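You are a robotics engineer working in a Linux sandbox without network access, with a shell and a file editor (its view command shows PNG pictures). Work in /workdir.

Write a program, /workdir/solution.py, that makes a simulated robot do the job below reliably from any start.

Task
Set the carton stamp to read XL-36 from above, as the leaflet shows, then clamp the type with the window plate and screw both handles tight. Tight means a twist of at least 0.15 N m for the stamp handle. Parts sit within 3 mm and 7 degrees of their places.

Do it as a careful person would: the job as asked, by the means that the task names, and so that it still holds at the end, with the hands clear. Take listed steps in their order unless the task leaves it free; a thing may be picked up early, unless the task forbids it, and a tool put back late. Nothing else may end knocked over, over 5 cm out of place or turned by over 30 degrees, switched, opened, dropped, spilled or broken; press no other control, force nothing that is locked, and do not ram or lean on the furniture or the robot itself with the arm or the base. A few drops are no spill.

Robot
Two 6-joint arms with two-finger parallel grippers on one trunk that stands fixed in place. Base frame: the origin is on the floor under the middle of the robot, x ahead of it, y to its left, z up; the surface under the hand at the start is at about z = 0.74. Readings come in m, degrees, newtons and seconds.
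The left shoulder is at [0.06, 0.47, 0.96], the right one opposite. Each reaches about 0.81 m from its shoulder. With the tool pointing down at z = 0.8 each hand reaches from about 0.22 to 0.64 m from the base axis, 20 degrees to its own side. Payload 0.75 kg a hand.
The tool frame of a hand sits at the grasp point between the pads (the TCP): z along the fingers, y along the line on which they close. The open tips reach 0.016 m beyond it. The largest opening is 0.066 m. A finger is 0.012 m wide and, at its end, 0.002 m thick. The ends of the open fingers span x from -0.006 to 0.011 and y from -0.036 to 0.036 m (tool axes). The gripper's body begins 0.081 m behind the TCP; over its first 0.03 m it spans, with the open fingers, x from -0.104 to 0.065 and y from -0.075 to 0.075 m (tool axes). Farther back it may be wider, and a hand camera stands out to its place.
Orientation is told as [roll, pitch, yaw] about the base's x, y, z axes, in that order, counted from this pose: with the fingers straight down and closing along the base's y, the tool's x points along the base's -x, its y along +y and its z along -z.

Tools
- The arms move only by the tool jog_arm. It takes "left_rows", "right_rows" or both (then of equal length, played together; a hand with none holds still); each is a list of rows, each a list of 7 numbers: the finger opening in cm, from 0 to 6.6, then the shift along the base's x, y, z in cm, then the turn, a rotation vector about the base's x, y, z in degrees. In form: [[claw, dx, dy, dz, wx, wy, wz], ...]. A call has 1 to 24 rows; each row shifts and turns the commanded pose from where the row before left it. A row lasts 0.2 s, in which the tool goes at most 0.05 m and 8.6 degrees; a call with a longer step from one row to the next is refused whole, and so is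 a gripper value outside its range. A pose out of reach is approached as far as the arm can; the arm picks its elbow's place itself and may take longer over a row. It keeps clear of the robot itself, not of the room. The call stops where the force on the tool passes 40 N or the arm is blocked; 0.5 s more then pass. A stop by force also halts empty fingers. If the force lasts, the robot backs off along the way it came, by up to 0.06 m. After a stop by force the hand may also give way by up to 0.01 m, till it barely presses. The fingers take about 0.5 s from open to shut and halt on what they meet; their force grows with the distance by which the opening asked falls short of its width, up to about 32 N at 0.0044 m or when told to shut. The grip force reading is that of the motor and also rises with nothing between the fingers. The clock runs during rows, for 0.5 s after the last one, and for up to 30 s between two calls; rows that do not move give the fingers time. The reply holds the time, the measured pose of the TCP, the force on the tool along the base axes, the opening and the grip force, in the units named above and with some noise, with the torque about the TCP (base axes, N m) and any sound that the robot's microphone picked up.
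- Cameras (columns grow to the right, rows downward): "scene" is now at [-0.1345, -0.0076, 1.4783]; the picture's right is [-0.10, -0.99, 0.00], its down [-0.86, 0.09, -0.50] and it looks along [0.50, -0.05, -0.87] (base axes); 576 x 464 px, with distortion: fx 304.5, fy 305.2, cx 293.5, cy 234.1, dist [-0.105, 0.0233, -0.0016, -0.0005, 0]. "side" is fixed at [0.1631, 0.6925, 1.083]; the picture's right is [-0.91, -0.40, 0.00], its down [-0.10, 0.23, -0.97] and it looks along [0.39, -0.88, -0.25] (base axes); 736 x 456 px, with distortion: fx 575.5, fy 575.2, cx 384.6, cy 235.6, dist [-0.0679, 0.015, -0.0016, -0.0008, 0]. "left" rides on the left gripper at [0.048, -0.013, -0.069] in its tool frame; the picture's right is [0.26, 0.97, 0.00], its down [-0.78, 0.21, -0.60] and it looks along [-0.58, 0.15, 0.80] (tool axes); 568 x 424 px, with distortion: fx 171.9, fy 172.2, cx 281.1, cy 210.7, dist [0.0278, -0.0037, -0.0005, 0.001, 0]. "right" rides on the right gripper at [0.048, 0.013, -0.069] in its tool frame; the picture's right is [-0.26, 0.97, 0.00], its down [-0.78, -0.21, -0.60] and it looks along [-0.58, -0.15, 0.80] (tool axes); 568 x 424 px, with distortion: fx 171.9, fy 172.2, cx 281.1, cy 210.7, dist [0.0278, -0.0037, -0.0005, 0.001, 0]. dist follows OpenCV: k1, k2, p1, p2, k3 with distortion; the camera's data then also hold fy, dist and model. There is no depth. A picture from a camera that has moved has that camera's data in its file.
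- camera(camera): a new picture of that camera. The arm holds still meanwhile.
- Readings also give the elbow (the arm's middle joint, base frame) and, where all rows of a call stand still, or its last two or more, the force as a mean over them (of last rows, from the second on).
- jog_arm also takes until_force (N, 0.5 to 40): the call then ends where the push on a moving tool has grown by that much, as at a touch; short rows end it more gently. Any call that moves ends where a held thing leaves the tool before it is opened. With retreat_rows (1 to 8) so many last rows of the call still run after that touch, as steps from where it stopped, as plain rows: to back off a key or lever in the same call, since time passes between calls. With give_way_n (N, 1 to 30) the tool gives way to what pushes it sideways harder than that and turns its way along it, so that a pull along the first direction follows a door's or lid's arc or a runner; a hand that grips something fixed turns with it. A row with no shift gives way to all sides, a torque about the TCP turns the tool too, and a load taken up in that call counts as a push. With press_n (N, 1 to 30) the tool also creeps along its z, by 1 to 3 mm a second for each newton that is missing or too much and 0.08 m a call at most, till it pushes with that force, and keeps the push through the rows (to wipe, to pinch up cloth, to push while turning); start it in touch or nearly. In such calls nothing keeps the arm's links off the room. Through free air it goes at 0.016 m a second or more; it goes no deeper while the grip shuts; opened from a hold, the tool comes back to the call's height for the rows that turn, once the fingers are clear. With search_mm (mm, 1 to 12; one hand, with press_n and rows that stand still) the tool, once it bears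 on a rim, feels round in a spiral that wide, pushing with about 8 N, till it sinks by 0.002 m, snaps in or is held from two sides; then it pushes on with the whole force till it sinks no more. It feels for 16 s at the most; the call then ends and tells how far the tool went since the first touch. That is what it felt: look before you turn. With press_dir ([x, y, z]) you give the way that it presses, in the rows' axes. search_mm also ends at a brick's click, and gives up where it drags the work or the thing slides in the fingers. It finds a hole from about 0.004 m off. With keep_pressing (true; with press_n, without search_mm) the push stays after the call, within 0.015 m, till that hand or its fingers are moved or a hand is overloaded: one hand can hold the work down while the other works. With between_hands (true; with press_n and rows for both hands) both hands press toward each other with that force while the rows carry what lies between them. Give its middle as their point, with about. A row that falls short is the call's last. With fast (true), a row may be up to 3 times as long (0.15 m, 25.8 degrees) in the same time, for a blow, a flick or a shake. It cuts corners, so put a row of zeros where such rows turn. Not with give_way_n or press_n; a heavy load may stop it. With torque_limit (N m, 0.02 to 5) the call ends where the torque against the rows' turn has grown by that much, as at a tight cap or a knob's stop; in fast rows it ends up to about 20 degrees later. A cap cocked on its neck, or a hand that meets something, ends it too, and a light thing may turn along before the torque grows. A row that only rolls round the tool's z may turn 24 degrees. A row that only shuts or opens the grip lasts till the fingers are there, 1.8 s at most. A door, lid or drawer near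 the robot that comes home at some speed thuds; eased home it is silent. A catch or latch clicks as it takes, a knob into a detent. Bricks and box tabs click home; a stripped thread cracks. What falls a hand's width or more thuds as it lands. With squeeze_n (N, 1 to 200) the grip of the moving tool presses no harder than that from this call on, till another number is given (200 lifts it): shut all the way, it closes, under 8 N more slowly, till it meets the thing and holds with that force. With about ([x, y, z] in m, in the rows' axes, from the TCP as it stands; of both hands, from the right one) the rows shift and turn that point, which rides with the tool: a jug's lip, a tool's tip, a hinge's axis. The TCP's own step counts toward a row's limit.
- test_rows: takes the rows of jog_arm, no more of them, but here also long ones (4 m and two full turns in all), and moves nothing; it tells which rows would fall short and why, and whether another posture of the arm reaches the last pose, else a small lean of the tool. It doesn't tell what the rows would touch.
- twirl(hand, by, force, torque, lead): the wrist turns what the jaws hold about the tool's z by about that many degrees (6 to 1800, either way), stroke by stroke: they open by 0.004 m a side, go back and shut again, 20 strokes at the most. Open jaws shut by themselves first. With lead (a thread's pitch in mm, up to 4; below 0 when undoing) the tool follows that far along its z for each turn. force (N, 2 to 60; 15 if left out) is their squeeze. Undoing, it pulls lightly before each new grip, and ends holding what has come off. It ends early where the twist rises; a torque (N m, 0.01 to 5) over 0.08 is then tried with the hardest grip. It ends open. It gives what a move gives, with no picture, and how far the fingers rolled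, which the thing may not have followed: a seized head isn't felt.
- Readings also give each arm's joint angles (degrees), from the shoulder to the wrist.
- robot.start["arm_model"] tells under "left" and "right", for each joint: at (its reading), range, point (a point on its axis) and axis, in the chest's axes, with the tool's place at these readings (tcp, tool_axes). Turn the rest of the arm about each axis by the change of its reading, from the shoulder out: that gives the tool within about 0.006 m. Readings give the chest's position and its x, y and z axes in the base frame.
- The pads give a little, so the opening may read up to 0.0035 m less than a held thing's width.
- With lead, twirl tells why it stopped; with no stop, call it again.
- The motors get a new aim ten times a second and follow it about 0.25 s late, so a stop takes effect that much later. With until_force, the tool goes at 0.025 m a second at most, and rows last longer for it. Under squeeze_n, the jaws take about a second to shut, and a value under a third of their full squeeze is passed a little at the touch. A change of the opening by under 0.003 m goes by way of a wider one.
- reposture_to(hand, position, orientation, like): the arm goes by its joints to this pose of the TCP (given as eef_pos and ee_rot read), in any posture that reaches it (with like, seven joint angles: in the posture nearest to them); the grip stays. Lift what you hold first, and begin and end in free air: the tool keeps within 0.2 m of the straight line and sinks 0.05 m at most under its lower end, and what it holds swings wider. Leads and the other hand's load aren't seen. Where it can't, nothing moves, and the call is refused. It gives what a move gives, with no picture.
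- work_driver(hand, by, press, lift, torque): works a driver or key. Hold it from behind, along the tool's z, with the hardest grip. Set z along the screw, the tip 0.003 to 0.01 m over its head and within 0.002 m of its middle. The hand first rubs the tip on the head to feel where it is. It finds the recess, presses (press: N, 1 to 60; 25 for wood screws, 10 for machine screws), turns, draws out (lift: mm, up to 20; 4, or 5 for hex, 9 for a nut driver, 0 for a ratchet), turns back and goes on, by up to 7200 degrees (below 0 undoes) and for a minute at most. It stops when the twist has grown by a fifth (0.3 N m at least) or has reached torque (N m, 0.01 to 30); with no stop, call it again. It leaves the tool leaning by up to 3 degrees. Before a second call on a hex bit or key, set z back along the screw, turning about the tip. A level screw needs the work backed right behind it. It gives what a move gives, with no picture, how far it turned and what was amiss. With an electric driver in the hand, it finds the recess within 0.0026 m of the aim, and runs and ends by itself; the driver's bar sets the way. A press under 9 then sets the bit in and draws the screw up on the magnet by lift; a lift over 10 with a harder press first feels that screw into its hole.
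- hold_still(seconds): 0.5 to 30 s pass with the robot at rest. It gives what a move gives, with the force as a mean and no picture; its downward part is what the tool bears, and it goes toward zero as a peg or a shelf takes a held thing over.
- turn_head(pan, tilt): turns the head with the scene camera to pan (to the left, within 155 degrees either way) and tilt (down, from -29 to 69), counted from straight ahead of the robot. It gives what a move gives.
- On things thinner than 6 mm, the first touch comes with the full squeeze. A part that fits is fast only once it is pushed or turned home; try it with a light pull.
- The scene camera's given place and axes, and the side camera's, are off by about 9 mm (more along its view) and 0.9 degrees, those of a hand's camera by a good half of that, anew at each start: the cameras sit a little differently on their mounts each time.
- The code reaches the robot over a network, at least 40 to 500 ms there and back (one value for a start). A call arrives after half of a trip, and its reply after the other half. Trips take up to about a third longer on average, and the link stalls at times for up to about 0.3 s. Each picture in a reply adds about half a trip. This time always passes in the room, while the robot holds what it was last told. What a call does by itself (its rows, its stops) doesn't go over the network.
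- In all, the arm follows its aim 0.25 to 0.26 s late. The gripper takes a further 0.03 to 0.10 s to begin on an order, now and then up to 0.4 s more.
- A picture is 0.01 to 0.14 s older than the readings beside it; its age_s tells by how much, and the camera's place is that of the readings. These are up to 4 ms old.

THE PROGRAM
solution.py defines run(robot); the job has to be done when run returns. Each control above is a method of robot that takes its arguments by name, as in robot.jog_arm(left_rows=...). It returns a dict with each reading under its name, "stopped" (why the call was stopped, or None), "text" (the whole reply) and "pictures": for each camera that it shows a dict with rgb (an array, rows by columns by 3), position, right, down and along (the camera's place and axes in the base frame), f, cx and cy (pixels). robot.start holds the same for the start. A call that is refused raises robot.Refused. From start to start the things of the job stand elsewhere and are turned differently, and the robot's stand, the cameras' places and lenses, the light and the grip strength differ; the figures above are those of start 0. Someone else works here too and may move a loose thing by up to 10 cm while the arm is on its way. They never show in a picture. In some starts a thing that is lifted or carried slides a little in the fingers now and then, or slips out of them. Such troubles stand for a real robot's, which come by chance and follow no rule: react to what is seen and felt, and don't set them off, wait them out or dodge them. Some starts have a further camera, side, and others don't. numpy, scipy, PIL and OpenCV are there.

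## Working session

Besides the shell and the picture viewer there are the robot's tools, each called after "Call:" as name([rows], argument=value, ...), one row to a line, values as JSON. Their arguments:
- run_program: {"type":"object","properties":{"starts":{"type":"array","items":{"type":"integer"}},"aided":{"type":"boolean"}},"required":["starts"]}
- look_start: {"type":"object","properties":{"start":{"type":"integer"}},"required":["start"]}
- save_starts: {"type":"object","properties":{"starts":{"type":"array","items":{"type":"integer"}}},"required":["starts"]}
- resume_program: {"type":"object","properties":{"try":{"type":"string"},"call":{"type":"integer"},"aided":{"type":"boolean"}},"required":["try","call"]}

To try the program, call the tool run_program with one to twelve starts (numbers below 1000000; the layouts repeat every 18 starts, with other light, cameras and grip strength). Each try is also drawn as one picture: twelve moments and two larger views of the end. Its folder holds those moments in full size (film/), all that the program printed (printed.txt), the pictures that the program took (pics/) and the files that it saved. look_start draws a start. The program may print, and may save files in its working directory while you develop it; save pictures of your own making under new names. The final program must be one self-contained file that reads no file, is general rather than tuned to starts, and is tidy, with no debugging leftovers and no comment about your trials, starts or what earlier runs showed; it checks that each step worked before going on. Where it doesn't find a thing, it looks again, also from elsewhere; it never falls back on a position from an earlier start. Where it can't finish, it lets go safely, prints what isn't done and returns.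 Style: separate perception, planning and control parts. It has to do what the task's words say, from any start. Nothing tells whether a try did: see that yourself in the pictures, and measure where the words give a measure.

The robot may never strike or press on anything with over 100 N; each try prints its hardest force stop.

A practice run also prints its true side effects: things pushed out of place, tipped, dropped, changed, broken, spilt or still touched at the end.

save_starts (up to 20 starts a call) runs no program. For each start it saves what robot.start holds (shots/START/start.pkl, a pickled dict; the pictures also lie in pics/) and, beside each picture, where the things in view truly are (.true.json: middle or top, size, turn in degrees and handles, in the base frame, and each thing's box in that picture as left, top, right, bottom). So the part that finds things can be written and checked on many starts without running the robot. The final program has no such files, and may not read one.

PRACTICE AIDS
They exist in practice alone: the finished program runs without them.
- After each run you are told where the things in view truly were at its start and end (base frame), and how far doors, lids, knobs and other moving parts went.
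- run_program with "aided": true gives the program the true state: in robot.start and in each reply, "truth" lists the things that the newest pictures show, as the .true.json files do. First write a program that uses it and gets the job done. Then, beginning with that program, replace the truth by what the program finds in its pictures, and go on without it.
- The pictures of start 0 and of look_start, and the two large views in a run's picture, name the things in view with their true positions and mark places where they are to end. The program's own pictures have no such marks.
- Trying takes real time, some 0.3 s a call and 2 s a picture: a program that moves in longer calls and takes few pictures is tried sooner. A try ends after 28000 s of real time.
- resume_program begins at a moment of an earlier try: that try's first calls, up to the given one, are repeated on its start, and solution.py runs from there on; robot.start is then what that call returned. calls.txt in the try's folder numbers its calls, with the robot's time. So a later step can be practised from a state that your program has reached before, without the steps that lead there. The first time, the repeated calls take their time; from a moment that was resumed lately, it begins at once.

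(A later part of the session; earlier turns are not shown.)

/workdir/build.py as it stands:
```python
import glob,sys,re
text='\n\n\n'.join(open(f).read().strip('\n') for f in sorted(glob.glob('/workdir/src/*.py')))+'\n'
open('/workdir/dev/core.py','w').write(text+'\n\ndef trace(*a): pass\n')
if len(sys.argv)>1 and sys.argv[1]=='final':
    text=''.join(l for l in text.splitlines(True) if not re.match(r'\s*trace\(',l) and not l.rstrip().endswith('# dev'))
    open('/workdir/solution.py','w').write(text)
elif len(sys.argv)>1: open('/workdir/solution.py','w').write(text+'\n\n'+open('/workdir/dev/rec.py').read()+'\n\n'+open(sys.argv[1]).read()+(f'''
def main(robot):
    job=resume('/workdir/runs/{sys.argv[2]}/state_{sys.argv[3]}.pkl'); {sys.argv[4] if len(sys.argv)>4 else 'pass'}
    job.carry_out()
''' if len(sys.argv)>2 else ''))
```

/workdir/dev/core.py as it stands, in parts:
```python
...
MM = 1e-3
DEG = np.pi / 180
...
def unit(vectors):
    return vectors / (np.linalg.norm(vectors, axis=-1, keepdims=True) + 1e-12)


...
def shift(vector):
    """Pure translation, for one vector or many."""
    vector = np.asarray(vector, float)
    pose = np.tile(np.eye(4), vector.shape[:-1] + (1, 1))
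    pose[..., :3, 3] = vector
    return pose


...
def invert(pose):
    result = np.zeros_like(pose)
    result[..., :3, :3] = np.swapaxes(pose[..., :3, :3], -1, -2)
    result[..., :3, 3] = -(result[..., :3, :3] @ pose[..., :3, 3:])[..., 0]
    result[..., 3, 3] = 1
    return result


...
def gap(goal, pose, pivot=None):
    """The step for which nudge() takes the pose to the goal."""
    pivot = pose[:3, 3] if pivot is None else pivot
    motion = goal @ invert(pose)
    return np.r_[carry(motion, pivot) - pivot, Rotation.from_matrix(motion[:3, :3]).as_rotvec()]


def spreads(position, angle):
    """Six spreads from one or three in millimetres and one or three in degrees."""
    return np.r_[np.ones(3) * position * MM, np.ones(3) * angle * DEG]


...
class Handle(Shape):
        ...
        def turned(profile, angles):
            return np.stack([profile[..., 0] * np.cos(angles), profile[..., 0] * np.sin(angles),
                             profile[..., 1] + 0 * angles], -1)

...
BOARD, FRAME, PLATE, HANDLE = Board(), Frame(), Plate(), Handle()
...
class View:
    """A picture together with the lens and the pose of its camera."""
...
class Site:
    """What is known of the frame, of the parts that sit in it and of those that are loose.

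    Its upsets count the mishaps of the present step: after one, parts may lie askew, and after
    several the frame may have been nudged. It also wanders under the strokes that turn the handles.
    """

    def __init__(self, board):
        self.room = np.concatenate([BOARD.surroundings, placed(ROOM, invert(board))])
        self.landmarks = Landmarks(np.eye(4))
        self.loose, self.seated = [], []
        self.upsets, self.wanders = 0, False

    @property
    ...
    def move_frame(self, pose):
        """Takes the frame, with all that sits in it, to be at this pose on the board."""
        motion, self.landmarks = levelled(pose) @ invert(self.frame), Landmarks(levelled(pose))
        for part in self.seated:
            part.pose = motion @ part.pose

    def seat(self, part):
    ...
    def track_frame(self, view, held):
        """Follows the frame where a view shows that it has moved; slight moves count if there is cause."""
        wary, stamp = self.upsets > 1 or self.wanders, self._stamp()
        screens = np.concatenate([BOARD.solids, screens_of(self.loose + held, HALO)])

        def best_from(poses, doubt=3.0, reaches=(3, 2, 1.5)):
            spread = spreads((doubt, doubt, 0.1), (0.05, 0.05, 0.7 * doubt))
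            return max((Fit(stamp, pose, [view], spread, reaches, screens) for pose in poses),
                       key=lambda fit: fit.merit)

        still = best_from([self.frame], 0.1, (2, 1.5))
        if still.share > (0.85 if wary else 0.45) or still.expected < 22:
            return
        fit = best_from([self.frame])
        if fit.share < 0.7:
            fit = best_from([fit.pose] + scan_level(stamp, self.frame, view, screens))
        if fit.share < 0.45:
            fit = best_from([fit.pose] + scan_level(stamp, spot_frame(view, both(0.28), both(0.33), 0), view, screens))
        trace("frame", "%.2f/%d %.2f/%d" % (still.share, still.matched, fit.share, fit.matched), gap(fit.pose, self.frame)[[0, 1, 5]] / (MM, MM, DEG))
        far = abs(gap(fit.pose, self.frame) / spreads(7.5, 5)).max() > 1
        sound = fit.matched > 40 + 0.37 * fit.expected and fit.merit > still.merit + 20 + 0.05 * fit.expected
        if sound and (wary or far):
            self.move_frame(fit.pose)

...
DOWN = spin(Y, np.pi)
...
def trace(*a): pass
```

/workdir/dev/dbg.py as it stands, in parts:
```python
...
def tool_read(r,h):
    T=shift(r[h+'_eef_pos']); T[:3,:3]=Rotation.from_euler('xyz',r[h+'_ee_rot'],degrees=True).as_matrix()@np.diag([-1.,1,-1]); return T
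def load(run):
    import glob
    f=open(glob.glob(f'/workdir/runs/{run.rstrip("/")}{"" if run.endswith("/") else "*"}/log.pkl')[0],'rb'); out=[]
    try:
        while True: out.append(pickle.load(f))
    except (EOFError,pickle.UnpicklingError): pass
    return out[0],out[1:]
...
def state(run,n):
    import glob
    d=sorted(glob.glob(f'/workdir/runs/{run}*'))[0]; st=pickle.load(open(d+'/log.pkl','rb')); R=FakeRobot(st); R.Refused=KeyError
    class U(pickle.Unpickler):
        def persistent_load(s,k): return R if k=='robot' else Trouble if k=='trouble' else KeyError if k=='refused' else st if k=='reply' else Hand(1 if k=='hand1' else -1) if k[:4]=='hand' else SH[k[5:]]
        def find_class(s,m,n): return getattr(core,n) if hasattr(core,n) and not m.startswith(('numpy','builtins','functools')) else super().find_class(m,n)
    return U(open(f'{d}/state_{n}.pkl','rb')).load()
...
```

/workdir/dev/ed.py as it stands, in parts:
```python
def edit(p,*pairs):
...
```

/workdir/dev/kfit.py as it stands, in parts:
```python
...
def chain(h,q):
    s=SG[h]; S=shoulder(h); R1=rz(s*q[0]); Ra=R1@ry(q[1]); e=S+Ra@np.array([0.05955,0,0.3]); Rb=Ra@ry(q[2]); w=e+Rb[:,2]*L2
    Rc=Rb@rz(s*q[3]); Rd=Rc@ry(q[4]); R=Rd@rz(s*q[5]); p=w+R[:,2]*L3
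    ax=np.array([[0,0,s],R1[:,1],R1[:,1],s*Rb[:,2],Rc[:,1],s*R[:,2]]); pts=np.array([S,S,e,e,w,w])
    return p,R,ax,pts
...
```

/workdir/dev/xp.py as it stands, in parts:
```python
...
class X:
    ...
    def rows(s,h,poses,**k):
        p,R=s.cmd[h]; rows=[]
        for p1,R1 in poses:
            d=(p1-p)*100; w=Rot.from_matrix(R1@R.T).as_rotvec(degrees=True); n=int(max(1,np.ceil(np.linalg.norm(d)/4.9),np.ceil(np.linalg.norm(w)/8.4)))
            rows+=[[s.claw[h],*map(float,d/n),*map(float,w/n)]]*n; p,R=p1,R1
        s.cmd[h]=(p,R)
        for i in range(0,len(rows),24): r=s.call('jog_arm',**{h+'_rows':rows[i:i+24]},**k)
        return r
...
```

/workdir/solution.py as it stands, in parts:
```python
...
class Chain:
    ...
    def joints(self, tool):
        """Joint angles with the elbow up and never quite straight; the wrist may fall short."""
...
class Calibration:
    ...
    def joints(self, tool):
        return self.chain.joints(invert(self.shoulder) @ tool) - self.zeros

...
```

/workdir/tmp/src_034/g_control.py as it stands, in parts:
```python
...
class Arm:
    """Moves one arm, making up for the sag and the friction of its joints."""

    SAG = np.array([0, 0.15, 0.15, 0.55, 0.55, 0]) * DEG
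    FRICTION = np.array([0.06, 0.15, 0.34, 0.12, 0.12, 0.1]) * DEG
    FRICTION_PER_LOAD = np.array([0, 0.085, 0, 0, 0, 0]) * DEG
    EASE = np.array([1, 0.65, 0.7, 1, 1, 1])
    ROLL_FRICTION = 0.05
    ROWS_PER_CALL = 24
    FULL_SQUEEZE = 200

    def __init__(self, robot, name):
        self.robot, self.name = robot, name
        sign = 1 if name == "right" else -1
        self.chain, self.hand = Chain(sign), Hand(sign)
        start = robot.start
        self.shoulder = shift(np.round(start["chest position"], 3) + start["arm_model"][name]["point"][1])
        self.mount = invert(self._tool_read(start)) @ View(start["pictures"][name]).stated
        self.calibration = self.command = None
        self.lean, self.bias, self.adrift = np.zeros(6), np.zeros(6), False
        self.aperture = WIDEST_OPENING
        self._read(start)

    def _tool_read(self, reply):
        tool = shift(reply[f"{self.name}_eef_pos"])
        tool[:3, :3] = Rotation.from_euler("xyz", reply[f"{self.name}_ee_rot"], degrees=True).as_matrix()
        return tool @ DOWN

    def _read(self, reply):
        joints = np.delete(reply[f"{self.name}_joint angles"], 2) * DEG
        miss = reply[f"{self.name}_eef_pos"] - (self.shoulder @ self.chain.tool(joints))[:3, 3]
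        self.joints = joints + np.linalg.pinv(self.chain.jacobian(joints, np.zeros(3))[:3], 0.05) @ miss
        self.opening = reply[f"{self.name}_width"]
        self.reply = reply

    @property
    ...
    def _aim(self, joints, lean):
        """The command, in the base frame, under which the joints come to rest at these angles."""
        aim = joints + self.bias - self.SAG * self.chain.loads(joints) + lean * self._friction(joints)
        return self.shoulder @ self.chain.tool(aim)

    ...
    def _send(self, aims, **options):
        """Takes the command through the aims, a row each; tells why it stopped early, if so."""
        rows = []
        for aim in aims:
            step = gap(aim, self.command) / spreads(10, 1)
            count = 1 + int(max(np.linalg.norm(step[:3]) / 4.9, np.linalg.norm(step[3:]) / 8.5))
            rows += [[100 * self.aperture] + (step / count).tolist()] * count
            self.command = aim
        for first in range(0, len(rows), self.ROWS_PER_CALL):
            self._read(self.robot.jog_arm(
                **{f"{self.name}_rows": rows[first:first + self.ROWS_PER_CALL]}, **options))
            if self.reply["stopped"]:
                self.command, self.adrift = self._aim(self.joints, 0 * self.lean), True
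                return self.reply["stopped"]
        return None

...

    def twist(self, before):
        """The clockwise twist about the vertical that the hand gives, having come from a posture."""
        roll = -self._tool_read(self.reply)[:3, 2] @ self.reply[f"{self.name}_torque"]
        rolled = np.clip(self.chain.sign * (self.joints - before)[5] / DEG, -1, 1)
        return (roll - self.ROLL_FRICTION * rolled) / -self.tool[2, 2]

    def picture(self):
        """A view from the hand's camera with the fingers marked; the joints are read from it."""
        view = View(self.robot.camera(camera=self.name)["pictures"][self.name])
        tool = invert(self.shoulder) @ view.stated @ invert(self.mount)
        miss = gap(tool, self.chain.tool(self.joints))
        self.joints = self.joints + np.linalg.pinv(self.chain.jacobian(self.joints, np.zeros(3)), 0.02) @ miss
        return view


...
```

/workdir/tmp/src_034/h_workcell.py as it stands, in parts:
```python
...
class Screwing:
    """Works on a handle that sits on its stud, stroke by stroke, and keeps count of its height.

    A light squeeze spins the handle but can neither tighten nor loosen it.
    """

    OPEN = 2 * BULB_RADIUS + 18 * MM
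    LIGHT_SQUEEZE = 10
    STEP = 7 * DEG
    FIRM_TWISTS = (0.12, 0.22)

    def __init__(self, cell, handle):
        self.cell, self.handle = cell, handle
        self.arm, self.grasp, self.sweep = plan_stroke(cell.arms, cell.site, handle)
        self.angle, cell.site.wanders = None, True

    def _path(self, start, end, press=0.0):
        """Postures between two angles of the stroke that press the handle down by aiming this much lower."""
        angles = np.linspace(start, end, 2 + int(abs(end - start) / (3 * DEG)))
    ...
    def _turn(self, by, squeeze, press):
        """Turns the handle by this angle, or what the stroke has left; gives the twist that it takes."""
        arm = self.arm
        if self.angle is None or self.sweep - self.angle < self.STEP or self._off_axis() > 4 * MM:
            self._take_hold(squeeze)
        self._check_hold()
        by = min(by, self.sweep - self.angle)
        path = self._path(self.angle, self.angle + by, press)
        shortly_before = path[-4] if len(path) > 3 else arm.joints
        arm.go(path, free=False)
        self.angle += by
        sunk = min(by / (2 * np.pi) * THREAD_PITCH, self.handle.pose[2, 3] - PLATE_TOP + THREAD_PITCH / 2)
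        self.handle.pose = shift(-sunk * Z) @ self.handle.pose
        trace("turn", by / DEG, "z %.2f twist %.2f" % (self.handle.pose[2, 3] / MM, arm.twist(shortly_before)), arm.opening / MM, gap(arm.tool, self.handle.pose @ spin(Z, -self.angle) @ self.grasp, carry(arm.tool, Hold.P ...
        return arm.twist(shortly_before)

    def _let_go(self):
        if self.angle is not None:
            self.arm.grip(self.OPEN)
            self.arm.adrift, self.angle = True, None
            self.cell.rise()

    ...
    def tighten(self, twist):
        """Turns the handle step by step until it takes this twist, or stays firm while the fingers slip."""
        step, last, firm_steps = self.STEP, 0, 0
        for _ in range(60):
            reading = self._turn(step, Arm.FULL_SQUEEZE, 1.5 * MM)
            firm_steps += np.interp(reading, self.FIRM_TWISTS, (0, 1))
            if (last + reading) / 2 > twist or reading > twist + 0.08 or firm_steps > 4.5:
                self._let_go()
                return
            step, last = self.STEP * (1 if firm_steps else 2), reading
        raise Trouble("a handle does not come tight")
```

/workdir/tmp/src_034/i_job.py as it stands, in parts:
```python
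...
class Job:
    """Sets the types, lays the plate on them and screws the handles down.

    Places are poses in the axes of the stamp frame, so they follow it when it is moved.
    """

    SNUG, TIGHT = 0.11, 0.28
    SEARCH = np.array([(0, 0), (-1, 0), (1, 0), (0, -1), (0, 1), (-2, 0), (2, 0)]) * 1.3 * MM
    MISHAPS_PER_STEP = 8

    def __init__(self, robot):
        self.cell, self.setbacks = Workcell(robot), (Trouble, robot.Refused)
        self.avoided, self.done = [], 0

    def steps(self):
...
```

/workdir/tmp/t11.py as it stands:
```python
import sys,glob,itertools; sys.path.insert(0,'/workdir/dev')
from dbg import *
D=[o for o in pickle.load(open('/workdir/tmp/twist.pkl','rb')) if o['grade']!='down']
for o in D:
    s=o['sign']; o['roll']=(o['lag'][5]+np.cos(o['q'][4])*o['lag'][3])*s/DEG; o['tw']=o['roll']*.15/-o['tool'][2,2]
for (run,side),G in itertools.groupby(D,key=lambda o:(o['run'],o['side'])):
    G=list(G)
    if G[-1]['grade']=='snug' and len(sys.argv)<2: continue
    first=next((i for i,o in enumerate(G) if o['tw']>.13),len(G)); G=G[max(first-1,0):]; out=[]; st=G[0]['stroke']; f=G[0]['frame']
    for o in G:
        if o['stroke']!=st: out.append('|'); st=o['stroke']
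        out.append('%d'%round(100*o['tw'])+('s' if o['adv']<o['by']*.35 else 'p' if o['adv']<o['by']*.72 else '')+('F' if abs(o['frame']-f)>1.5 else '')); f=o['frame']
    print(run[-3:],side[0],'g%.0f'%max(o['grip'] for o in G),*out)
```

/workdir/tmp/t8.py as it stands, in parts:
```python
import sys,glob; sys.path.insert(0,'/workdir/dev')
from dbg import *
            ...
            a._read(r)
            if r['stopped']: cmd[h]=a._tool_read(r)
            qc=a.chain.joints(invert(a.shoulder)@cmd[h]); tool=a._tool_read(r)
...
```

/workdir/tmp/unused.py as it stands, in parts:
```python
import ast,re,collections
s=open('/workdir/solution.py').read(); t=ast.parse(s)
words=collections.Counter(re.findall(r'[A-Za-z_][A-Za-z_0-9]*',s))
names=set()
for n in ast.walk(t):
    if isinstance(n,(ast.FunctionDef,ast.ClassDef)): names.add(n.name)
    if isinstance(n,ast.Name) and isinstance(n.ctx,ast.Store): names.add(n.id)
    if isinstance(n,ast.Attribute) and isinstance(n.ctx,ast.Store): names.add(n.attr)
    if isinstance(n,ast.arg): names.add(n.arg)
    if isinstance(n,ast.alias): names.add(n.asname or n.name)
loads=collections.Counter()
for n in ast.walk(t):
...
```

```bash
cd /workdir; cat > tmp/e.py <<'E'
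import sys; sys.path.insert(0,'/workdir/dev')
from ed import edit
s=open('/workdir/src/g_control.py').read()
a=s.index('    def twist(self, before):'); b=s.index('    def picture(self):')
s=s[:a]+'''    def twist(self, posture):
        """The clockwise twist about the vertical that the hand gives, told by how far its roll trails a posture."""
        axis = self.tool[:3, 2]
        return self.ROLL_STIFFNESS * (gap(self.tool, self.calibration.tool(posture))[3:] @ axis) / axis[2]

'''+s[b:]
open('/workdir/src/g_control.py','w').write(s)
edit('g_control',("    ROLL_FRICTION = 0.05\n","    ROLL_STIFFNESS = 0.15 / DEG\n"),
("        self.reply = reply\n",""),
("""            self._read(self.robot.jog_arm(
                **{f"{self.name}_rows": rows[first:first + self.ROWS_PER_CALL]}, **options))
            if self.reply["stopped"]:
                self.command, self.adrift = self._aim(self.joints, 0 * self.lean), True
                return self.reply["stopped"]
""","""            reply = self.robot.jog_arm(**{f"{self.name}_rows": rows[first:first + self.ROWS_PER_CALL]}, **options)
            self._read(reply)
            if reply["stopped"]:
                self.command, self.adrift = self._aim(self.joints, 0 * self.lean), True
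                return reply["stopped"]
"""),
("""        self.mount = invert(self._tool_read(start)) @ View(start["pictures"][name]).stated
""","""        tool = shift(start[f"{name}_eef_pos"])
        tool[:3, :3] = Rotation.from_euler("xyz", start[f"{name}_ee_rot"], degrees=True).as_matrix()
        self.mount = invert(tool @ DOWN) @ View(start["pictures"][name]).stated
"""),
("""    def _tool_read(self, reply):
        tool = shift(reply[f"{self.name}_eef_pos"])
        tool[:3, :3] = Rotation.from_euler("xyz", reply[f"{self.name}_ee_rot"], degrees=True).as_matrix()
        return tool @ DOWN

""",""))
edit('h_workcell',("    FIRM_TWISTS = (0.12, 0.22)\n","    FIRM_TWISTS = (0.18, 0.28)\n"),
("        shortly_before = path[-4] if len(path) > 3 else arm.joints\n",""),
("arm.twist(shortly_before)), arm.opening","arm.twist(path[-1])), arm.opening"),
("        return arm.twist(shortly_before)\n","        return arm.twist(path[-1])\n"),
("""        step, last, firm_steps = self.STEP, 0, 0
        for _ in range(60):
            reading = self._turn(step, Arm.FULL_SQUEEZE, 1.5 * MM)
            firm_steps += np.interp(reading, self.FIRM_TWISTS, (0, 1))
            if (last + reading) / 2 > twist or reading > twist + 0.08 or firm_steps > 4.5:
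                self._let_go()
                return
            step, last = self.STEP * (1 if firm_steps else 2), reading
""","""        step, firm_steps = self.STEP, 0
        for _ in range(60):
            taken = self._turn(step, Arm.FULL_SQUEEZE, 1.5 * MM)
            firm_steps += np.interp(taken, self.FIRM_TWISTS, (0, 1))
            if taken > twist or firm_steps > 5:
                self._let_go()
                return
            step = self.STEP * (1 if firm_steps else 2)
"""))
edit('i_job',("SNUG, TIGHT = 0.11, 0.28","SNUG, TIGHT = 0.22, 0.36"))
edit('d_parts',("""    Its upsets count the mishaps of the present step: after one, parts may lie askew, and after
    several the frame may have been nudged. It also wanders under the strokes that turn the handles.
""","""    Its upsets count the mishaps of the present step: after one, parts may lie askew, and after several
    the frame may have been nudged. It wanders once it has been moved, and while the handles are turned.
"""),
("""        for part in self.seated:
            part.pose = motion @ part.pose
""","""        self.wanders = True
        for part in self.seated:
            part.pose = motion @ part.pose
"""),
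("""        far = abs(gap(fit.pose, self.frame) / spreads(7.5, 5)).max() > 1
""","""        filled = any(part.shape is PLATE for part in self.seated)
        far = abs(gap(fit.pose, self.frame) / (spreads(1.6, 1.2) if filled else spreads(7.5, 5))).max() > 1
"""))
E
python tmp/e.py; sed -i 's/a._tool_read(r)/tool_read(r,h)/g' tmp/t8.py; python build.py; grep -n "reply\b" src/h_workcell.py src/i_job.py dev/inj.py
cat > tmp/h12.py <<'E'
import sys,glob; sys.path.insert(0,'/workdir/dev')
from dbg import *
# true offset of the handle from its stud when aligned / first pokes only; along the tool's lean and across
R=[]
for d in [d for p in sys.argv[1:] for d in sorted(glob.glob(f'/workdir/runs/{p}*'))]:
    run=d.split('/')[-1]; st,log=load(run+'/'); log=[l for l in log if 'refused' not in l[2]]
    L=[l.split() for l in open(d+'/trace.txt')]; L=[l for l in L if len(l)>2]; held=None; k=0
    for i,l in enumerate(L):
        if l[2]=='move': hand=l[4]; k=0; held=l[3]
        if l[2]=='step' and l[3]=='fitting': stud=.07 if l[5]=='left' else -.07
        if l[2]=='aligned' and held=='handle':
            k+=1
            if k>1: continue
            r=log[int(l[0])-1][2]; T=r['truth']; F=[t for t in T if t['name']=='stamp frame']; H=[t for t in T if t['name']=='stamp handle']
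            foot=next((m for m in L[i:i+8] if m[2]=='foot'),None)
            if not F or not H or not foot: continue
            a=(F[0]['yaw']+90)*DEG; S=np.array(F[0]['centre'][:2])+stud*np.array([-np.sin(a),np.cos(a)]); h=max(H,key=lambda t:t['centre'][2]); e=(np.array(h['centre'][:2])-S)/MM
            f=unit(tool_read(r,hand)[:2,2]); g=np.array(' '.join(l[3:]).strip('[] ').split(),float)
            low=np.array(' '.join(L[i+1][3:]).strip('[] ').split(),float)
            R.append((float(foot[3])<-2.2,e@f,e@(f[::-1]*(-1,1))*(1 if hand=='right' else -1),h['centre'][2]*1e3-751-24.5-49,h['tilt'],g[:2]@f,g[2],low[:2]@f))
R=np.array(R)
for ok in(1,0): A=R[R[:,0]==ok][:,1:]; print(ok,len(A),'fwd side z tilt | believed fwd z lowered fwd',A.mean(0),A.std(0))
print(R[R[:,0]==0][:,1:].round(1))
E
python tmp/h12.py 029 032 033 034
```

```text
Traceback (most recent call last):
  File "/workdir/tmp/h12.py", line 18, in <module>
    f=unit(tool_read(r,hand)[:2,2]); g=np.array(' '.join(l[3:]).strip('[] ').split(),float)
           ~~~~~~~~~^^^^^^^^
  File "/workdir/dev/dbg.py", line 16, in tool_read
    T=shift(r[h+'_eef_pos']); T[:3,:3]=Rotation.from_euler('xyz',r[h+'_ee_rot'],degrees=True).as_matrix()@np.diag([-1.,1,-1]); return T
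            ~^^^^^^^^^^^^^^
KeyError: 'right_eef_pos'
```

```bash
cd /workdir; sed -i "s/r=log\[int(l\[0\])-1\]\[2\]; T=r\['truth'\]/r=next(x[2] for x in log[int(l[0])-1::-1] if 'left_eef_pos' in x[2]); T=log[int(l[0])-1][2].get('truth') or r['truth']/" tmp/h12.py; python tmp/h12.py 029 032 033 034
```

```text
1 70 fwd side z tilt | believed fwd z lowered fwd [-0.06 -0.01  2.61  0.5  -0.08 -0.42 -0.02] [0.56 0.64 1.44 0.53 0.36 1.28 0.67]
0 23 fwd side z tilt | believed fwd z lowered fwd [ 0.18 -0.71  2.41  0.65 -0.11 -0.74  1.86] [1.65 1.13 1.86 0.91 0.59 1.79 0.87]
[[ 1.   0.1  0.5  1.  -0.2 -2.8  2. ]
 [ 0.   0.   1.5  1.   0.4 -2.6  2. ]
 [ 0.   0.   1.5  1.  -0.5 -1.7  2.1]
 [ 0.  -0.   0.5  0.  -0.3 -2.6  1.2]
 [-0.7 -0.7  3.5  0.  -0.1  0.3  2.4]
 [ 1.  -1.   0.5  1.  -0.1 -0.5  3. ]
 [-0.7 -0.7 -0.5  0.  -0.8 -3.1  1.3]
 [ 1.6 -2.5  1.5  1.  -0.1 -1.   1.1]
 [-1.4 -3.5  5.5  2.   2.2  2.2  2.9]
 [-1.8 -2.3  5.5  4.  -0.6  2.   4.8]
 [-0.   0.   3.5  1.   0.3 -0.2  1. ]
 [-1.   1.   1.5  0.  -0.2 -1.6  1.2]
 [-1.4  0.1  1.5  0.  -0.7 -1.7  1.4]
 [-0.7 -0.7  5.5  0.  -0.4  2.5  1.8]
 [ 0.   0.   1.5  0.  -0.1 -1.7  2.2]
 [ 0.   0.   0.5  0.  -0.4 -2.1  1.2]
 [ 0.2 -1.4  5.5  0.  -0.1  2.7  2.6]
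 [ 4.4 -2.2  3.5  1.  -0.2  0.3  1.5]
 [ 5.4 -2.2  2.5  0.   0.4 -0.9  1.8]
 [-0.5  0.8  1.5  1.  -0.2 -2.7  1.5]
 [ 0.  -0.   4.5  0.  -0.1  0.8  0.7]
 [ 0.   0.   3.5  0.  -0.2 -0.   1.6]
 [-1.  -1.   0.5  1.  -0.6 -2.7  1.2]]
```

```bash
cd /workdir; python build.py final; awk 'length>120' solution.py; python tmp/unused.py | head -1; python build.py dev/t.py; rm -rf tmp/src_035; cp -r src tmp/src_035; python - <<'E'
import sys; sys.path.insert(0,'/workdir/dev')
from dbg import *
import glob
job=state('034_start419',int(sorted(glob.glob('/workdir/runs/034_start419/state_*'),key=lambda s:int(s.split('_')[-1][:-4]))[-1].split('_')[-1][:-4]))
a=job.cell.active or job.cell.arms[0]; q=a.joints.copy(); a.joints=q-np.array([0,0,0,0,0,a.chain.sign*2*DEG]); print(a.name,a.twist(q),a.tool[2,2]); Arm(a.robot,'left')
E
```

```text
never loaded ['_', '__add__', '__getitem__', 'run']
left 0.36641053708416665 -0.8187537465143611
```

Call:
run_program(starts=[424,425,426,427,428,429,430,431,432,433,434,435], aided=true)

```text
start 424: the program ran to its end; ended at 770 s after 372 calls; force stops 0; side effects: none; picture: runs/035_start424/film.png
truly, at the start (base frame, m): letter x type middle [0.39, -0.16, 0.767], turned 85.0 degrees; letter l type middle [0.456, 0.272, 0.749], turned 22.0 degrees; dash type middle [0.62, 0.051, 0.767], turned -6.0 degrees; figure three type middle [0.458, 0.026, 0.767], turned -47.0 degrees; figure six type middle [0.421, -0.079, 0.767], turned -62.0 degrees; window plate middle [0.64, -0.09, 0.763], turned -90.0 degrees; stamp handle middle [0.472, -0.316, 0.764], turned -30.0 degrees; stamp handle middle [0.574, -0.291, 0.764], turned 68.0 degrees; figure two type middle [0.455, 0.12, 0.767], turned -90.0 degrees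; stamp frame middle [0.52, -0.02, 0.775], turned -90.0 degrees; figure four type middle [0.535, 0.12, 0.767], turned -90.0 degrees; stamp board middle [0.54, -0.02, 0.75], turned -90.0 degrees; letter m type middle [0.615, 0.12, 0.767], turned -90.0 degrees
truly, at the end (base frame, m): letter x type middle [0.52, 0.016, 0.767], turned -90.0 degrees; letter l type middle [0.516, -0.005, 0.777], turned -90.0 degrees; dash type middle [0.62, 0.051, 0.767], turned -6.0 degrees; figure three type middle [0.458, 0.026, 0.767], turned -47.0 degrees; figure six type middle [0.421, -0.079, 0.767], turned -62.0 degrees; window plate middle [0.64, -0.09, 0.763], turned -90.0 degrees; stamp handle middle [0.472, -0.316, 0.764], turned -30.0 degrees; stamp handle middle [0.574, -0.291, 0.764], turned 68.0 degrees; figure two type middle [0.455, 0.12, 0.767], turned -90.0 degrees
Stopped because the L does not get to its place. Not done: setting the type L; setting the type -; setting the type 3; setting the type 6; laying the window plate; fitting the left handle; fitting the right handle; screwing the left handle down; screwing the right handle down; screwing the right handle snug; screwing the left handle tight; screwing the right handle tight.
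calls 372 sim 770.3 real 952 mishaps ['mishap the L is not in its place', 'mishap the L does not get to its place', 'mishap the L does not get to its place', 'mishap the L does not get to its place', 'mishap the L does not get to its place', 'mishap the L does not get to its place', 'mishap the L does not get to its place', 'mishap the L does not get to its place', 'mishap the L does not get to its place']

start 425: the program ran to its end; ended at 1183 s after 571 calls; force stops 0; side effects: none; picture: runs/035_start425/film.png
truly, at the start (base frame, m): letter x type middle [0.481, -0.25, 0.767], turned 61.0 degrees; letter l type middle [0.471, 0.216, 0.767], turned 71.0 degrees; dash type middle [0.365, 0.069, 0.756], turned -93.0 degrees; figure three type middle [0.557, 0.222, 0.767], turned -68.0 degrees; figure six type middle [0.412, 0.172, 0.767], turned -136.0 degrees; window plate middle [0.64, -0.09, 0.763], turned -90.0 degrees; stamp handle middle [0.366, -0.217, 0.764], turned -6.0 degrees; stamp handle middle [0.427, -0.061, 0.775], turned 156.0 degrees; figure two type middle [0.455, 0.12, 0.767], turned -90.0 degrees; figure four type middle [0.535, 0.12, 0.767], turned -90.0 degrees; stamp frame middle [0.52, -0.02, 0.775], turned -90.0 degrees; stamp board middle [0.54, -0.02, 0.75], turned -90.0 degrees; letter m type middle [0.615, 0.12, 0.767], turned -90.0 degrees
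truly, at the end (base frame, m): letter x type middle [0.52, 0.017, 0.767], turned -90.0 degrees; letter l type middle [0.52, -0.003, 0.767], turned -90.0 degrees; dash type middle [0.52, -0.018, 0.767], turned -90.0 degrees; figure three type middle [0.52, -0.034, 0.767], turned -90.0 degrees; figure six type middle [0.52, -0.054, 0.767], turned -90.0 degrees; window plate middle [0.521, -0.019, 0.785], turned -90.0 degrees; stamp handle middle [0.52, -0.089, 0.812], turned 130.0 degrees; stamp handle middle [0.52, 0.051, 0.812], turned 75.0 degrees; figure two type middle [0.456, 0.12, 0.767], turned -90.0 degrees
calls 571 sim 1182.8 real 1313 mishaps []

start 426: the program ran to its end; ended at 1131 s after 523 calls; force stops 0; side effects: none; picture: runs/035_start426/film.png
truly, at the start (base frame, m): letter x type middle [0.365, -0.121, 0.756], turned 149.0 degrees; letter l type middle [0.449, -0.04, 0.767], turned 103.0 degrees; dash type middle [0.555, -0.14, 0.767], turned -139.0 degrees; figure three type middle [0.383, 0.061, 0.767], turned 178.0 degrees; figure six type middle [0.442, 0.249, 0.756], turned 93.0 degrees; window plate middle [0.64, -0.09, 0.763], turned -90.0 degrees; stamp handle middle [0.425, 0.01, 0.775], turned 78.0 degrees; stamp handle middle [0.582, -0.382, 0.755], turned 28.0 degrees; figure two type middle [0.455, 0.12, 0.767], turned -90.0 degrees; stamp frame middle [0.52, -0.02, 0.775], turned -90.0 degrees; stamp board middle [0.54, -0.02, 0.75], turned -90.0 degrees; figure four type middle [0.535, 0.12, 0.767], turned -90.0 degrees; letter m type middle [0.615, 0.12, 0.767], turned -90.0 degrees
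truly, at the end (base frame, m): letter x type middle [0.522, 0.016, 0.767], turned 89.0 degrees; letter l type middle [0.523, -0.004, 0.767], turned -91.0 degrees; dash type middle [0.522, -0.02, 0.767], turned -91.0 degrees; figure three type middle [0.522, -0.036, 0.767], turned -91.0 degrees; figure six type middle [0.522, -0.056, 0.767], turned -91.0 degrees; window plate middle [0.523, -0.02, 0.785], turned -91.0 degrees; stamp handle middle [0.523, 0.05, 0.812], turned -62.0 degrees; stamp handle middle [0.522, -0.09, 0.812], turned -142.0 degrees; figure two type middle [0.456, 0.12, 0.767], turned -90.0 degrees
calls 523 sim 1130.5 real 1275 mishaps []

start 427: the program ran to its end; ended at 1349 s after 569 calls; force stops 0; side effects: none; picture: runs/035_start427/film.png
truly, at the start (base frame, m): letter x type middle [0.35, -0.172, 0.754], turned 114.0 degrees; letter l type middle [0.42, 0.205, 0.756], turned 28.0 degrees; dash type middle [0.577, -0.309, 0.767], turned 59.0 degrees; figure three type middle [0.363, 0.135, 0.756], turned -105.0 degrees; figure six type middle [0.389, 0.076, 0.767], turned -55.0 degrees; window plate middle [0.64, -0.14, 0.763], turned -90.0 degrees; stamp handle middle [0.424, -0.026, 0.775], turned -14.0 degrees; stamp handle middle [0.44, -0.163, 0.775], turned -72.0 degrees; figure two type middle [0.455, 0.07, 0.767], turned -90.0 degrees; figure four type middle [0.535, 0.07, 0.767], turned -90.0 degrees; stamp frame middle [0.52, -0.07, 0.775], turned -90.0 degrees; stamp board middle [0.54, -0.07, 0.75], turned -90.0 degrees; letter m type middle [0.615, 0.07, 0.767], turned -90.0 degrees
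truly, at the end (base frame, m): letter x type middle [0.518, -0.035, 0.767], turned 89.0 degrees; letter l type middle [0.518, -0.055, 0.767], turned -91.0 degrees; dash type middle [0.517, -0.07, 0.767], turned 89.0 degrees; figure three type middle [0.517, -0.086, 0.767], turned -91.0 degrees; figure six type middle [0.516, -0.107, 0.767], turned -91.0 degrees; window plate middle [0.518, -0.071, 0.785], turned -91.0 degrees; stamp handle middle [0.518, -0.001, 0.812], turned 88.0 degrees; stamp handle middle [0.516, -0.141, 0.812], turned 33.0 degrees
calls 569 sim 1349.1 real 1409 mishaps []

start 428: the program ran to its end; ended at 1229 s after 556 calls; force stops 0; side effects: none; picture: runs/035_start428/film.png
truly, at the start (base frame, m): letter x type middle [0.516, -0.313, 0.756], turned 90.0 degrees; letter l type middle [0.608, 0.059, 0.767], turned -93.0 degrees; dash type middle [0.415, -0.059, 0.767], turned -126.0 degrees; figure three type middle [0.359, 0.103, 0.756], turned -86.0 degrees; figure six type middle [0.463, 0.255, 0.754], turned 172.0 degrees; window plate middle [0.64, -0.09, 0.763], turned -90.0 degrees; stamp handle middle [0.461, 0.05, 0.775], turned -87.0 degrees; stamp handle middle [0.39, -0.293, 0.764], turned 124.0 degrees; stamp frame middle [0.52, -0.02, 0.775], turned -90.0 degrees; figure two type middle [0.455, 0.12, 0.767], turned -90.0 degrees; stamp board middle [0.54, -0.02, 0.75], turned -90.0 degrees; figure four type middle [0.535, 0.12, 0.767], turned -90.0 degrees; letter m type middle [0.615, 0.12, 0.767], turned -90.0 degrees
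truly, at the end (base frame, m): letter x type middle [0.522, 0.016, 0.767], turned 89.0 degrees; letter l type middle [0.522, -0.004, 0.767], turned -91.0 degrees; dash type middle [0.522, -0.02, 0.767], turned -91.0 degrees; figure three type middle [0.521, -0.036, 0.767], turned -91.0 degrees; figure six type middle [0.521, -0.056, 0.767], turned -91.0 degrees; window plate middle [0.522, -0.021, 0.785], turned -91.0 degrees; stamp handle middle [0.523, 0.049, 0.812], turned -74.0 degrees; stamp handle middle [0.52, -0.091, 0.812], turned -10.0 degrees; figure two type middle [0.456, 0.12, 0.767], turned -90.0 degrees
calls 556 sim 1229.4 real 1380 mishaps []

start 429: the program ran to its end; ended at 1250 s after 559 calls; force stops 0; side effects: none; picture: runs/035_start429/film.png
truly, at the start (base frame, m): letter x type middle [0.517, -0.262, 0.767], turned 116.0 degrees; letter l type middle [0.684, 0.25, 0.756], turned 6.0 degrees; dash type middle [0.476, -0.312, 0.756], turned -111.0 degrees; figure three type middle [0.58, -0.034, 0.767], turned 168.0 degrees; figure six type middle [0.486, 0.214, 0.767], turned -161.0 degrees; window plate middle [0.64, -0.09, 0.763], turned -90.0 degrees; stamp handle middle [0.262, -0.113, 0.755], turned 86.0 degrees; stamp handle middle [0.383, -0.23, 0.775], turned -33.0 degrees; figure two type middle [0.455, 0.12, 0.767], turned -90.0 degrees; figure four type middle [0.535, 0.12, 0.767], turned -90.0 degrees; stamp frame middle [0.52, -0.02, 0.775], turned -90.0 degrees; stamp board middle [0.54, -0.02, 0.75], turned -90.0 degrees; letter m type middle [0.615, 0.12, 0.767], turned -90.0 degrees
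truly, at the end (base frame, m): letter x type middle [0.522, 0.015, 0.767], turned 89.0 degrees; letter l type middle [0.521, -0.005, 0.767], turned -91.0 degrees; dash type middle [0.521, -0.02, 0.767], turned -91.0 degrees; figure three type middle [0.521, -0.036, 0.767], turned -91.0 degrees; figure six type middle [0.521, -0.056, 0.767], turned -91.0 degrees; window plate middle [0.522, -0.02, 0.785], turned -91.0 degrees; stamp handle middle [0.52, -0.091, 0.812], turned 15.0 degrees; stamp handle middle [0.522, 0.049, 0.812], turned 17.0 degrees; figure two type middle [0.456, 0.12, 0.767], turned -90.0 degrees
calls 559 sim 1250.0 real 1386 mishaps []

start 430: the program ran to its end; ended at 1269 s after 568 calls; force stops 0; side effects: none; picture: runs/035_start430/film.png
truly, at the start (base frame, m): letter x type middle [0.419, -0.081, 0.767], turned 77.0 degrees; letter l type middle [0.588, 0.06, 0.767], turned -114.0 degrees; dash type middle [0.575, -0.276, 0.756], turned 68.0 degrees; figure three type middle [0.56, 0.278, 0.756], turned 178.0 degrees; figure six type middle [0.424, 0.24, 0.756], turned 93.0 degrees; window plate middle [0.64, -0.09, 0.763], turned -90.0 degrees; stamp handle middle [0.418, -0.029, 0.775], turned 139.0 degrees; stamp handle middle [0.519, -0.32, 0.764], turned -166.0 degrees; figure two type middle [0.455, 0.12, 0.767], turned -90.0 degrees; figure four type middle [0.535, 0.12, 0.767], turned -90.0 degrees; stamp frame middle [0.52, -0.02, 0.775], turned -90.0 degrees; stamp board middle [0.54, -0.02, 0.75], turned -90.0 degrees; letter m type middle [0.615, 0.12, 0.767], turned -90.0 degrees
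truly, at the end (base frame, m): letter x type middle [0.524, 0.016, 0.767], turned 89.0 degrees; letter l type middle [0.524, -0.004, 0.767], turned -91.0 degrees; dash type middle [0.523, -0.019, 0.767], turned 89.0 degrees; figure three type middle [0.523, -0.035, 0.767], turned -91.0 degrees; figure six type middle [0.523, -0.055, 0.767], turned -91.0 degrees; window plate middle [0.524, -0.021, 0.785], turned -91.0 degrees; stamp handle middle [0.524, 0.05, 0.812], turned 44.0 degrees; stamp handle middle [0.522, -0.09, 0.812], turned 1.0 degrees; figure two type middle [0.456, 0.12, 0.767], turned -90.0 degrees
calls 568 sim 1268.4 real 1423 mishaps []

start 431: the program ran to its end; ended at 1220 s after 565 calls; force stops 0; side effects: none; picture: runs/035_start431/film.png
truly, at the start (base frame, m): letter x type middle [0.469, -0.238, 0.767], turned -105.0 degrees; letter l type middle [0.386, 0.153, 0.767], turned -34.0 degrees; dash type middle [0.406, -0.207, 0.767], turned 70.0 degrees; figure three type middle [0.488, 0.21, 0.756], turned -58.0 degrees; figure six type middle [0.718, 0.203, 0.754], turned 129.0 degrees; window plate middle [0.64, -0.14, 0.763], turned -90.0 degrees; stamp handle middle [0.361, -0.037, 0.764], turned -124.0 degrees; stamp handle middle [0.547, -0.371, 0.764], turned -100.0 degrees; figure two type middle [0.455, 0.07, 0.767], turned -90.0 degrees; figure four type middle [0.535, 0.07, 0.767], turned -90.0 degrees; stamp frame middle [0.52, -0.07, 0.775], turned -90.0 degrees; stamp board middle [0.54, -0.07, 0.75], turned -90.0 degrees; letter m type middle [0.615, 0.07, 0.767], turned -90.0 degrees
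truly, at the end (base frame, m): letter x type middle [0.521, -0.033, 0.767], turned -91.0 degrees; letter l type middle [0.52, -0.053, 0.767], turned -91.0 degrees; dash type middle [0.52, -0.069, 0.767], turned 89.0 degrees; figure three type middle [0.52, -0.085, 0.767], turned -91.0 degrees; figure six type middle [0.519, -0.104, 0.767], turned -91.0 degrees; window plate middle [0.52, -0.069, 0.785], turned -91.0 degrees; stamp handle middle [0.518, -0.139, 0.812], turned -47.0 degrees; stamp handle middle [0.521, 0.001, 0.812], turned -97.0 degrees
calls 565 sim 1219.7 real 1299 mishaps []

start 432: the program ran to its end; ended at 1189 s after 534 calls; force stops 0; side effects: none; picture: runs/035_start432/film.png
truly, at the start (base frame, m): letter x type middle [0.446, 0.059, 0.767], turned 155.0 degrees; letter l type middle [0.637, 0.067, 0.767], turned -38.0 degrees; dash type middle [0.459, -0.103, 0.767], turned 97.0 degrees; figure three type middle [0.389, 0.217, 0.767], turned 41.0 degrees; figure six type middle [0.519, 0.259, 0.756], turned 48.0 degrees; window plate middle [0.64, -0.09, 0.763], turned -90.0 degrees; stamp handle middle [0.525, -0.284, 0.764], turned -86.0 degrees; stamp handle middle [0.493, -0.22, 0.775], turned 104.0 degrees; figure two type middle [0.455, 0.12, 0.767], turned -90.0 degrees; stamp frame middle [0.52, -0.02, 0.775], turned -90.0 degrees; figure four type middle [0.535, 0.12, 0.767], turned -90.0 degrees; stamp board middle [0.54, -0.02, 0.75], turned -90.0 degrees; letter m type middle [0.615, 0.12, 0.767], turned -90.0 degrees
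truly, at the end (base frame, m): letter x type middle [0.52, 0.018, 0.767], turned 91.0 degrees; letter l type middle [0.52, -0.002, 0.767], turned -89.0 degrees; dash type middle [0.521, -0.017, 0.767], turned 91.0 degrees; figure three type middle [0.521, -0.033, 0.767], turned -89.0 degrees; figure six type middle [0.521, -0.053, 0.767], turned -89.0 degrees; window plate middle [0.521, -0.018, 0.785], turned -89.0 degrees; stamp handle middle [0.521, -0.088, 0.812], turned 2.0 degrees; stamp handle middle [0.519, 0.052, 0.812], turned 86.0 degrees; figure two type middle [0.456, 0.12, 0.767], turned -90.0 degrees
calls 534 sim 1189.3 real 1313 mishaps []

start 433: the program ran to its end; ended at 1241 s after 568 calls; force stops 0; side effects: none; picture: runs/035_start433/film.png
truly, at the start (base frame, m): letter x type middle [0.4, -0.032, 0.767], turned 131.0 degrees; letter l type middle [0.647, 0.207, 0.756], turned -127.0 degrees; dash type middle [0.389, -0.121, 0.767], turned -47.0 degrees; figure three type middle [0.46, 0.225, 0.756], turned -32.0 degrees; figure six type middle [0.409, 0.173, 0.767], turned 100.0 degrees; window plate middle [0.64, -0.14, 0.763], turned -90.0 degrees; stamp handle middle [0.577, -0.222, 0.775], turned 111.0 degrees; stamp handle middle [0.292, -0.239, 0.755], turned -16.0 degrees; figure two type middle [0.455, 0.07, 0.767], turned -90.0 degrees; figure four type middle [0.535, 0.07, 0.767], turned -90.0 degrees; stamp frame middle [0.52, -0.07, 0.775], turned -90.0 degrees; stamp board middle [0.54, -0.07, 0.75], turned -90.0 degrees; letter m type middle [0.615, 0.07, 0.767], turned -90.0 degrees
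truly, at the end (base frame, m): letter x type middle [0.52, -0.032, 0.767], turned -89.0 degrees; letter l type middle [0.521, -0.052, 0.767], turned -89.0 degrees; dash type middle [0.521, -0.068, 0.767], turned -89.0 degrees; figure three type middle [0.521, -0.084, 0.767], turned -89.0 degrees; figure six type middle [0.521, -0.104, 0.767], turned -89.0 degrees; window plate middle [0.521, -0.069, 0.785], turned -89.0 degrees; stamp handle middle [0.52, 0.002, 0.812], turned 85.0 degrees; stamp handle middle [0.522, -0.138, 0.812], turned 95.0 degrees
calls 568 sim 1240.7 real 1339 mishaps []

start 434: the program ran to its end; ended at 1093 s after 492 calls; force stops 0; side effects: none; picture: runs/035_start434/film.png
truly, at the start (base frame, m): letter x type middle [0.389, -0.068, 0.767], turned 73.0 degrees; letter l type middle [0.415, -0.145, 0.767], turned 13.0 degrees; dash type middle [0.357, -0.116, 0.756], turned -45.0 degrees; figure three type middle [0.658, 0.15, 0.756], turned 171.0 degrees; figure six type middle [0.385, 0.15, 0.756], turned -85.0 degrees; window plate middle [0.64, -0.19, 0.763], turned -90.0 degrees; stamp handle middle [0.383, 0.009, 0.775], turned 72.0 degrees; stamp handle middle [0.393, -0.235, 0.775], turned -10.0 degrees; figure two type middle [0.455, 0.02, 0.767], turned -90.0 degrees; stamp frame middle [0.52, -0.12, 0.775], turned -90.0 degrees; figure four type middle [0.535, 0.02, 0.767], turned -90.0 degrees; stamp board middle [0.54, -0.12, 0.75], turned -90.0 degrees; letter m type middle [0.615, 0.02, 0.767], turned -90.0 degrees
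truly, at the end (base frame, m): letter x type middle [0.521, -0.083, 0.767], turned 90.0 degrees; letter l type middle [0.521, -0.103, 0.767], turned -90.0 degrees; dash type middle [0.521, -0.118, 0.767], turned 89.0 degrees; figure three type middle [0.521, -0.134, 0.767], turned -91.0 degrees; figure six type middle [0.521, -0.154, 0.767], turned -91.0 degrees; window plate middle [0.522, -0.119, 0.785], turned -91.0 degrees; stamp handle middle [0.522, -0.049, 0.812], turned -96.0 degrees; stamp handle middle [0.521, -0.189, 0.812], turned -138.0 degrees
calls 492 sim 1093.3 real 1224 mishaps []

start 435: the program ran to its end; ended at 1124 s after 529 calls; force stops 0; side effects: none; picture: runs/035_start435/film.png
truly, at the start (base frame, m): letter x type middle [0.573, -0.419, 0.756], turned 123.0 degrees; letter l type middle [0.389, -0.074, 0.767], turned -51.0 degrees; dash type middle [0.444, -0.289, 0.767], turned -84.0 degrees; figure three type middle [0.677, -0.064, 0.767], turned 77.0 degrees; figure six type middle [0.469, 0.154, 0.756], turned 143.0 degrees; window plate middle [0.64, -0.19, 0.763], turned -90.0 degrees; stamp handle middle [0.393, -0.323, 0.775], turned -4.0 degrees; stamp handle middle [0.408, -0.481, 0.755], turned -32.0 degrees; figure two type middle [0.455, 0.02, 0.767], turned -90.0 degrees; figure four type middle [0.535, 0.02, 0.767], turned -90.0 degrees; stamp frame middle [0.52, -0.12, 0.775], turned -90.0 degrees; stamp board middle [0.54, -0.12, 0.75], turned -90.0 degrees; letter m type middle [0.615, 0.02, 0.767], turned -90.0 degrees
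truly, at the end (base frame, m): letter x type middle [0.521, -0.082, 0.767], turned 90.0 degrees; letter l type middle [0.522, -0.102, 0.767], turned -90.0 degrees; dash type middle [0.522, -0.117, 0.767], turned 90.0 degrees; figure three type middle [0.522, -0.133, 0.767], turned -90.0 degrees; figure six type middle [0.522, -0.153, 0.767], turned -90.0 degrees; window plate middle [0.522, -0.117, 0.785], turned -90.0 degrees; stamp handle middle [0.521, -0.048, 0.812], turned -17.0 degrees; stamp handle middle [0.522, -0.188, 0.812], turned -5.0 degrees
calls 529 sim 1123.5 real 1266 mishaps []
```

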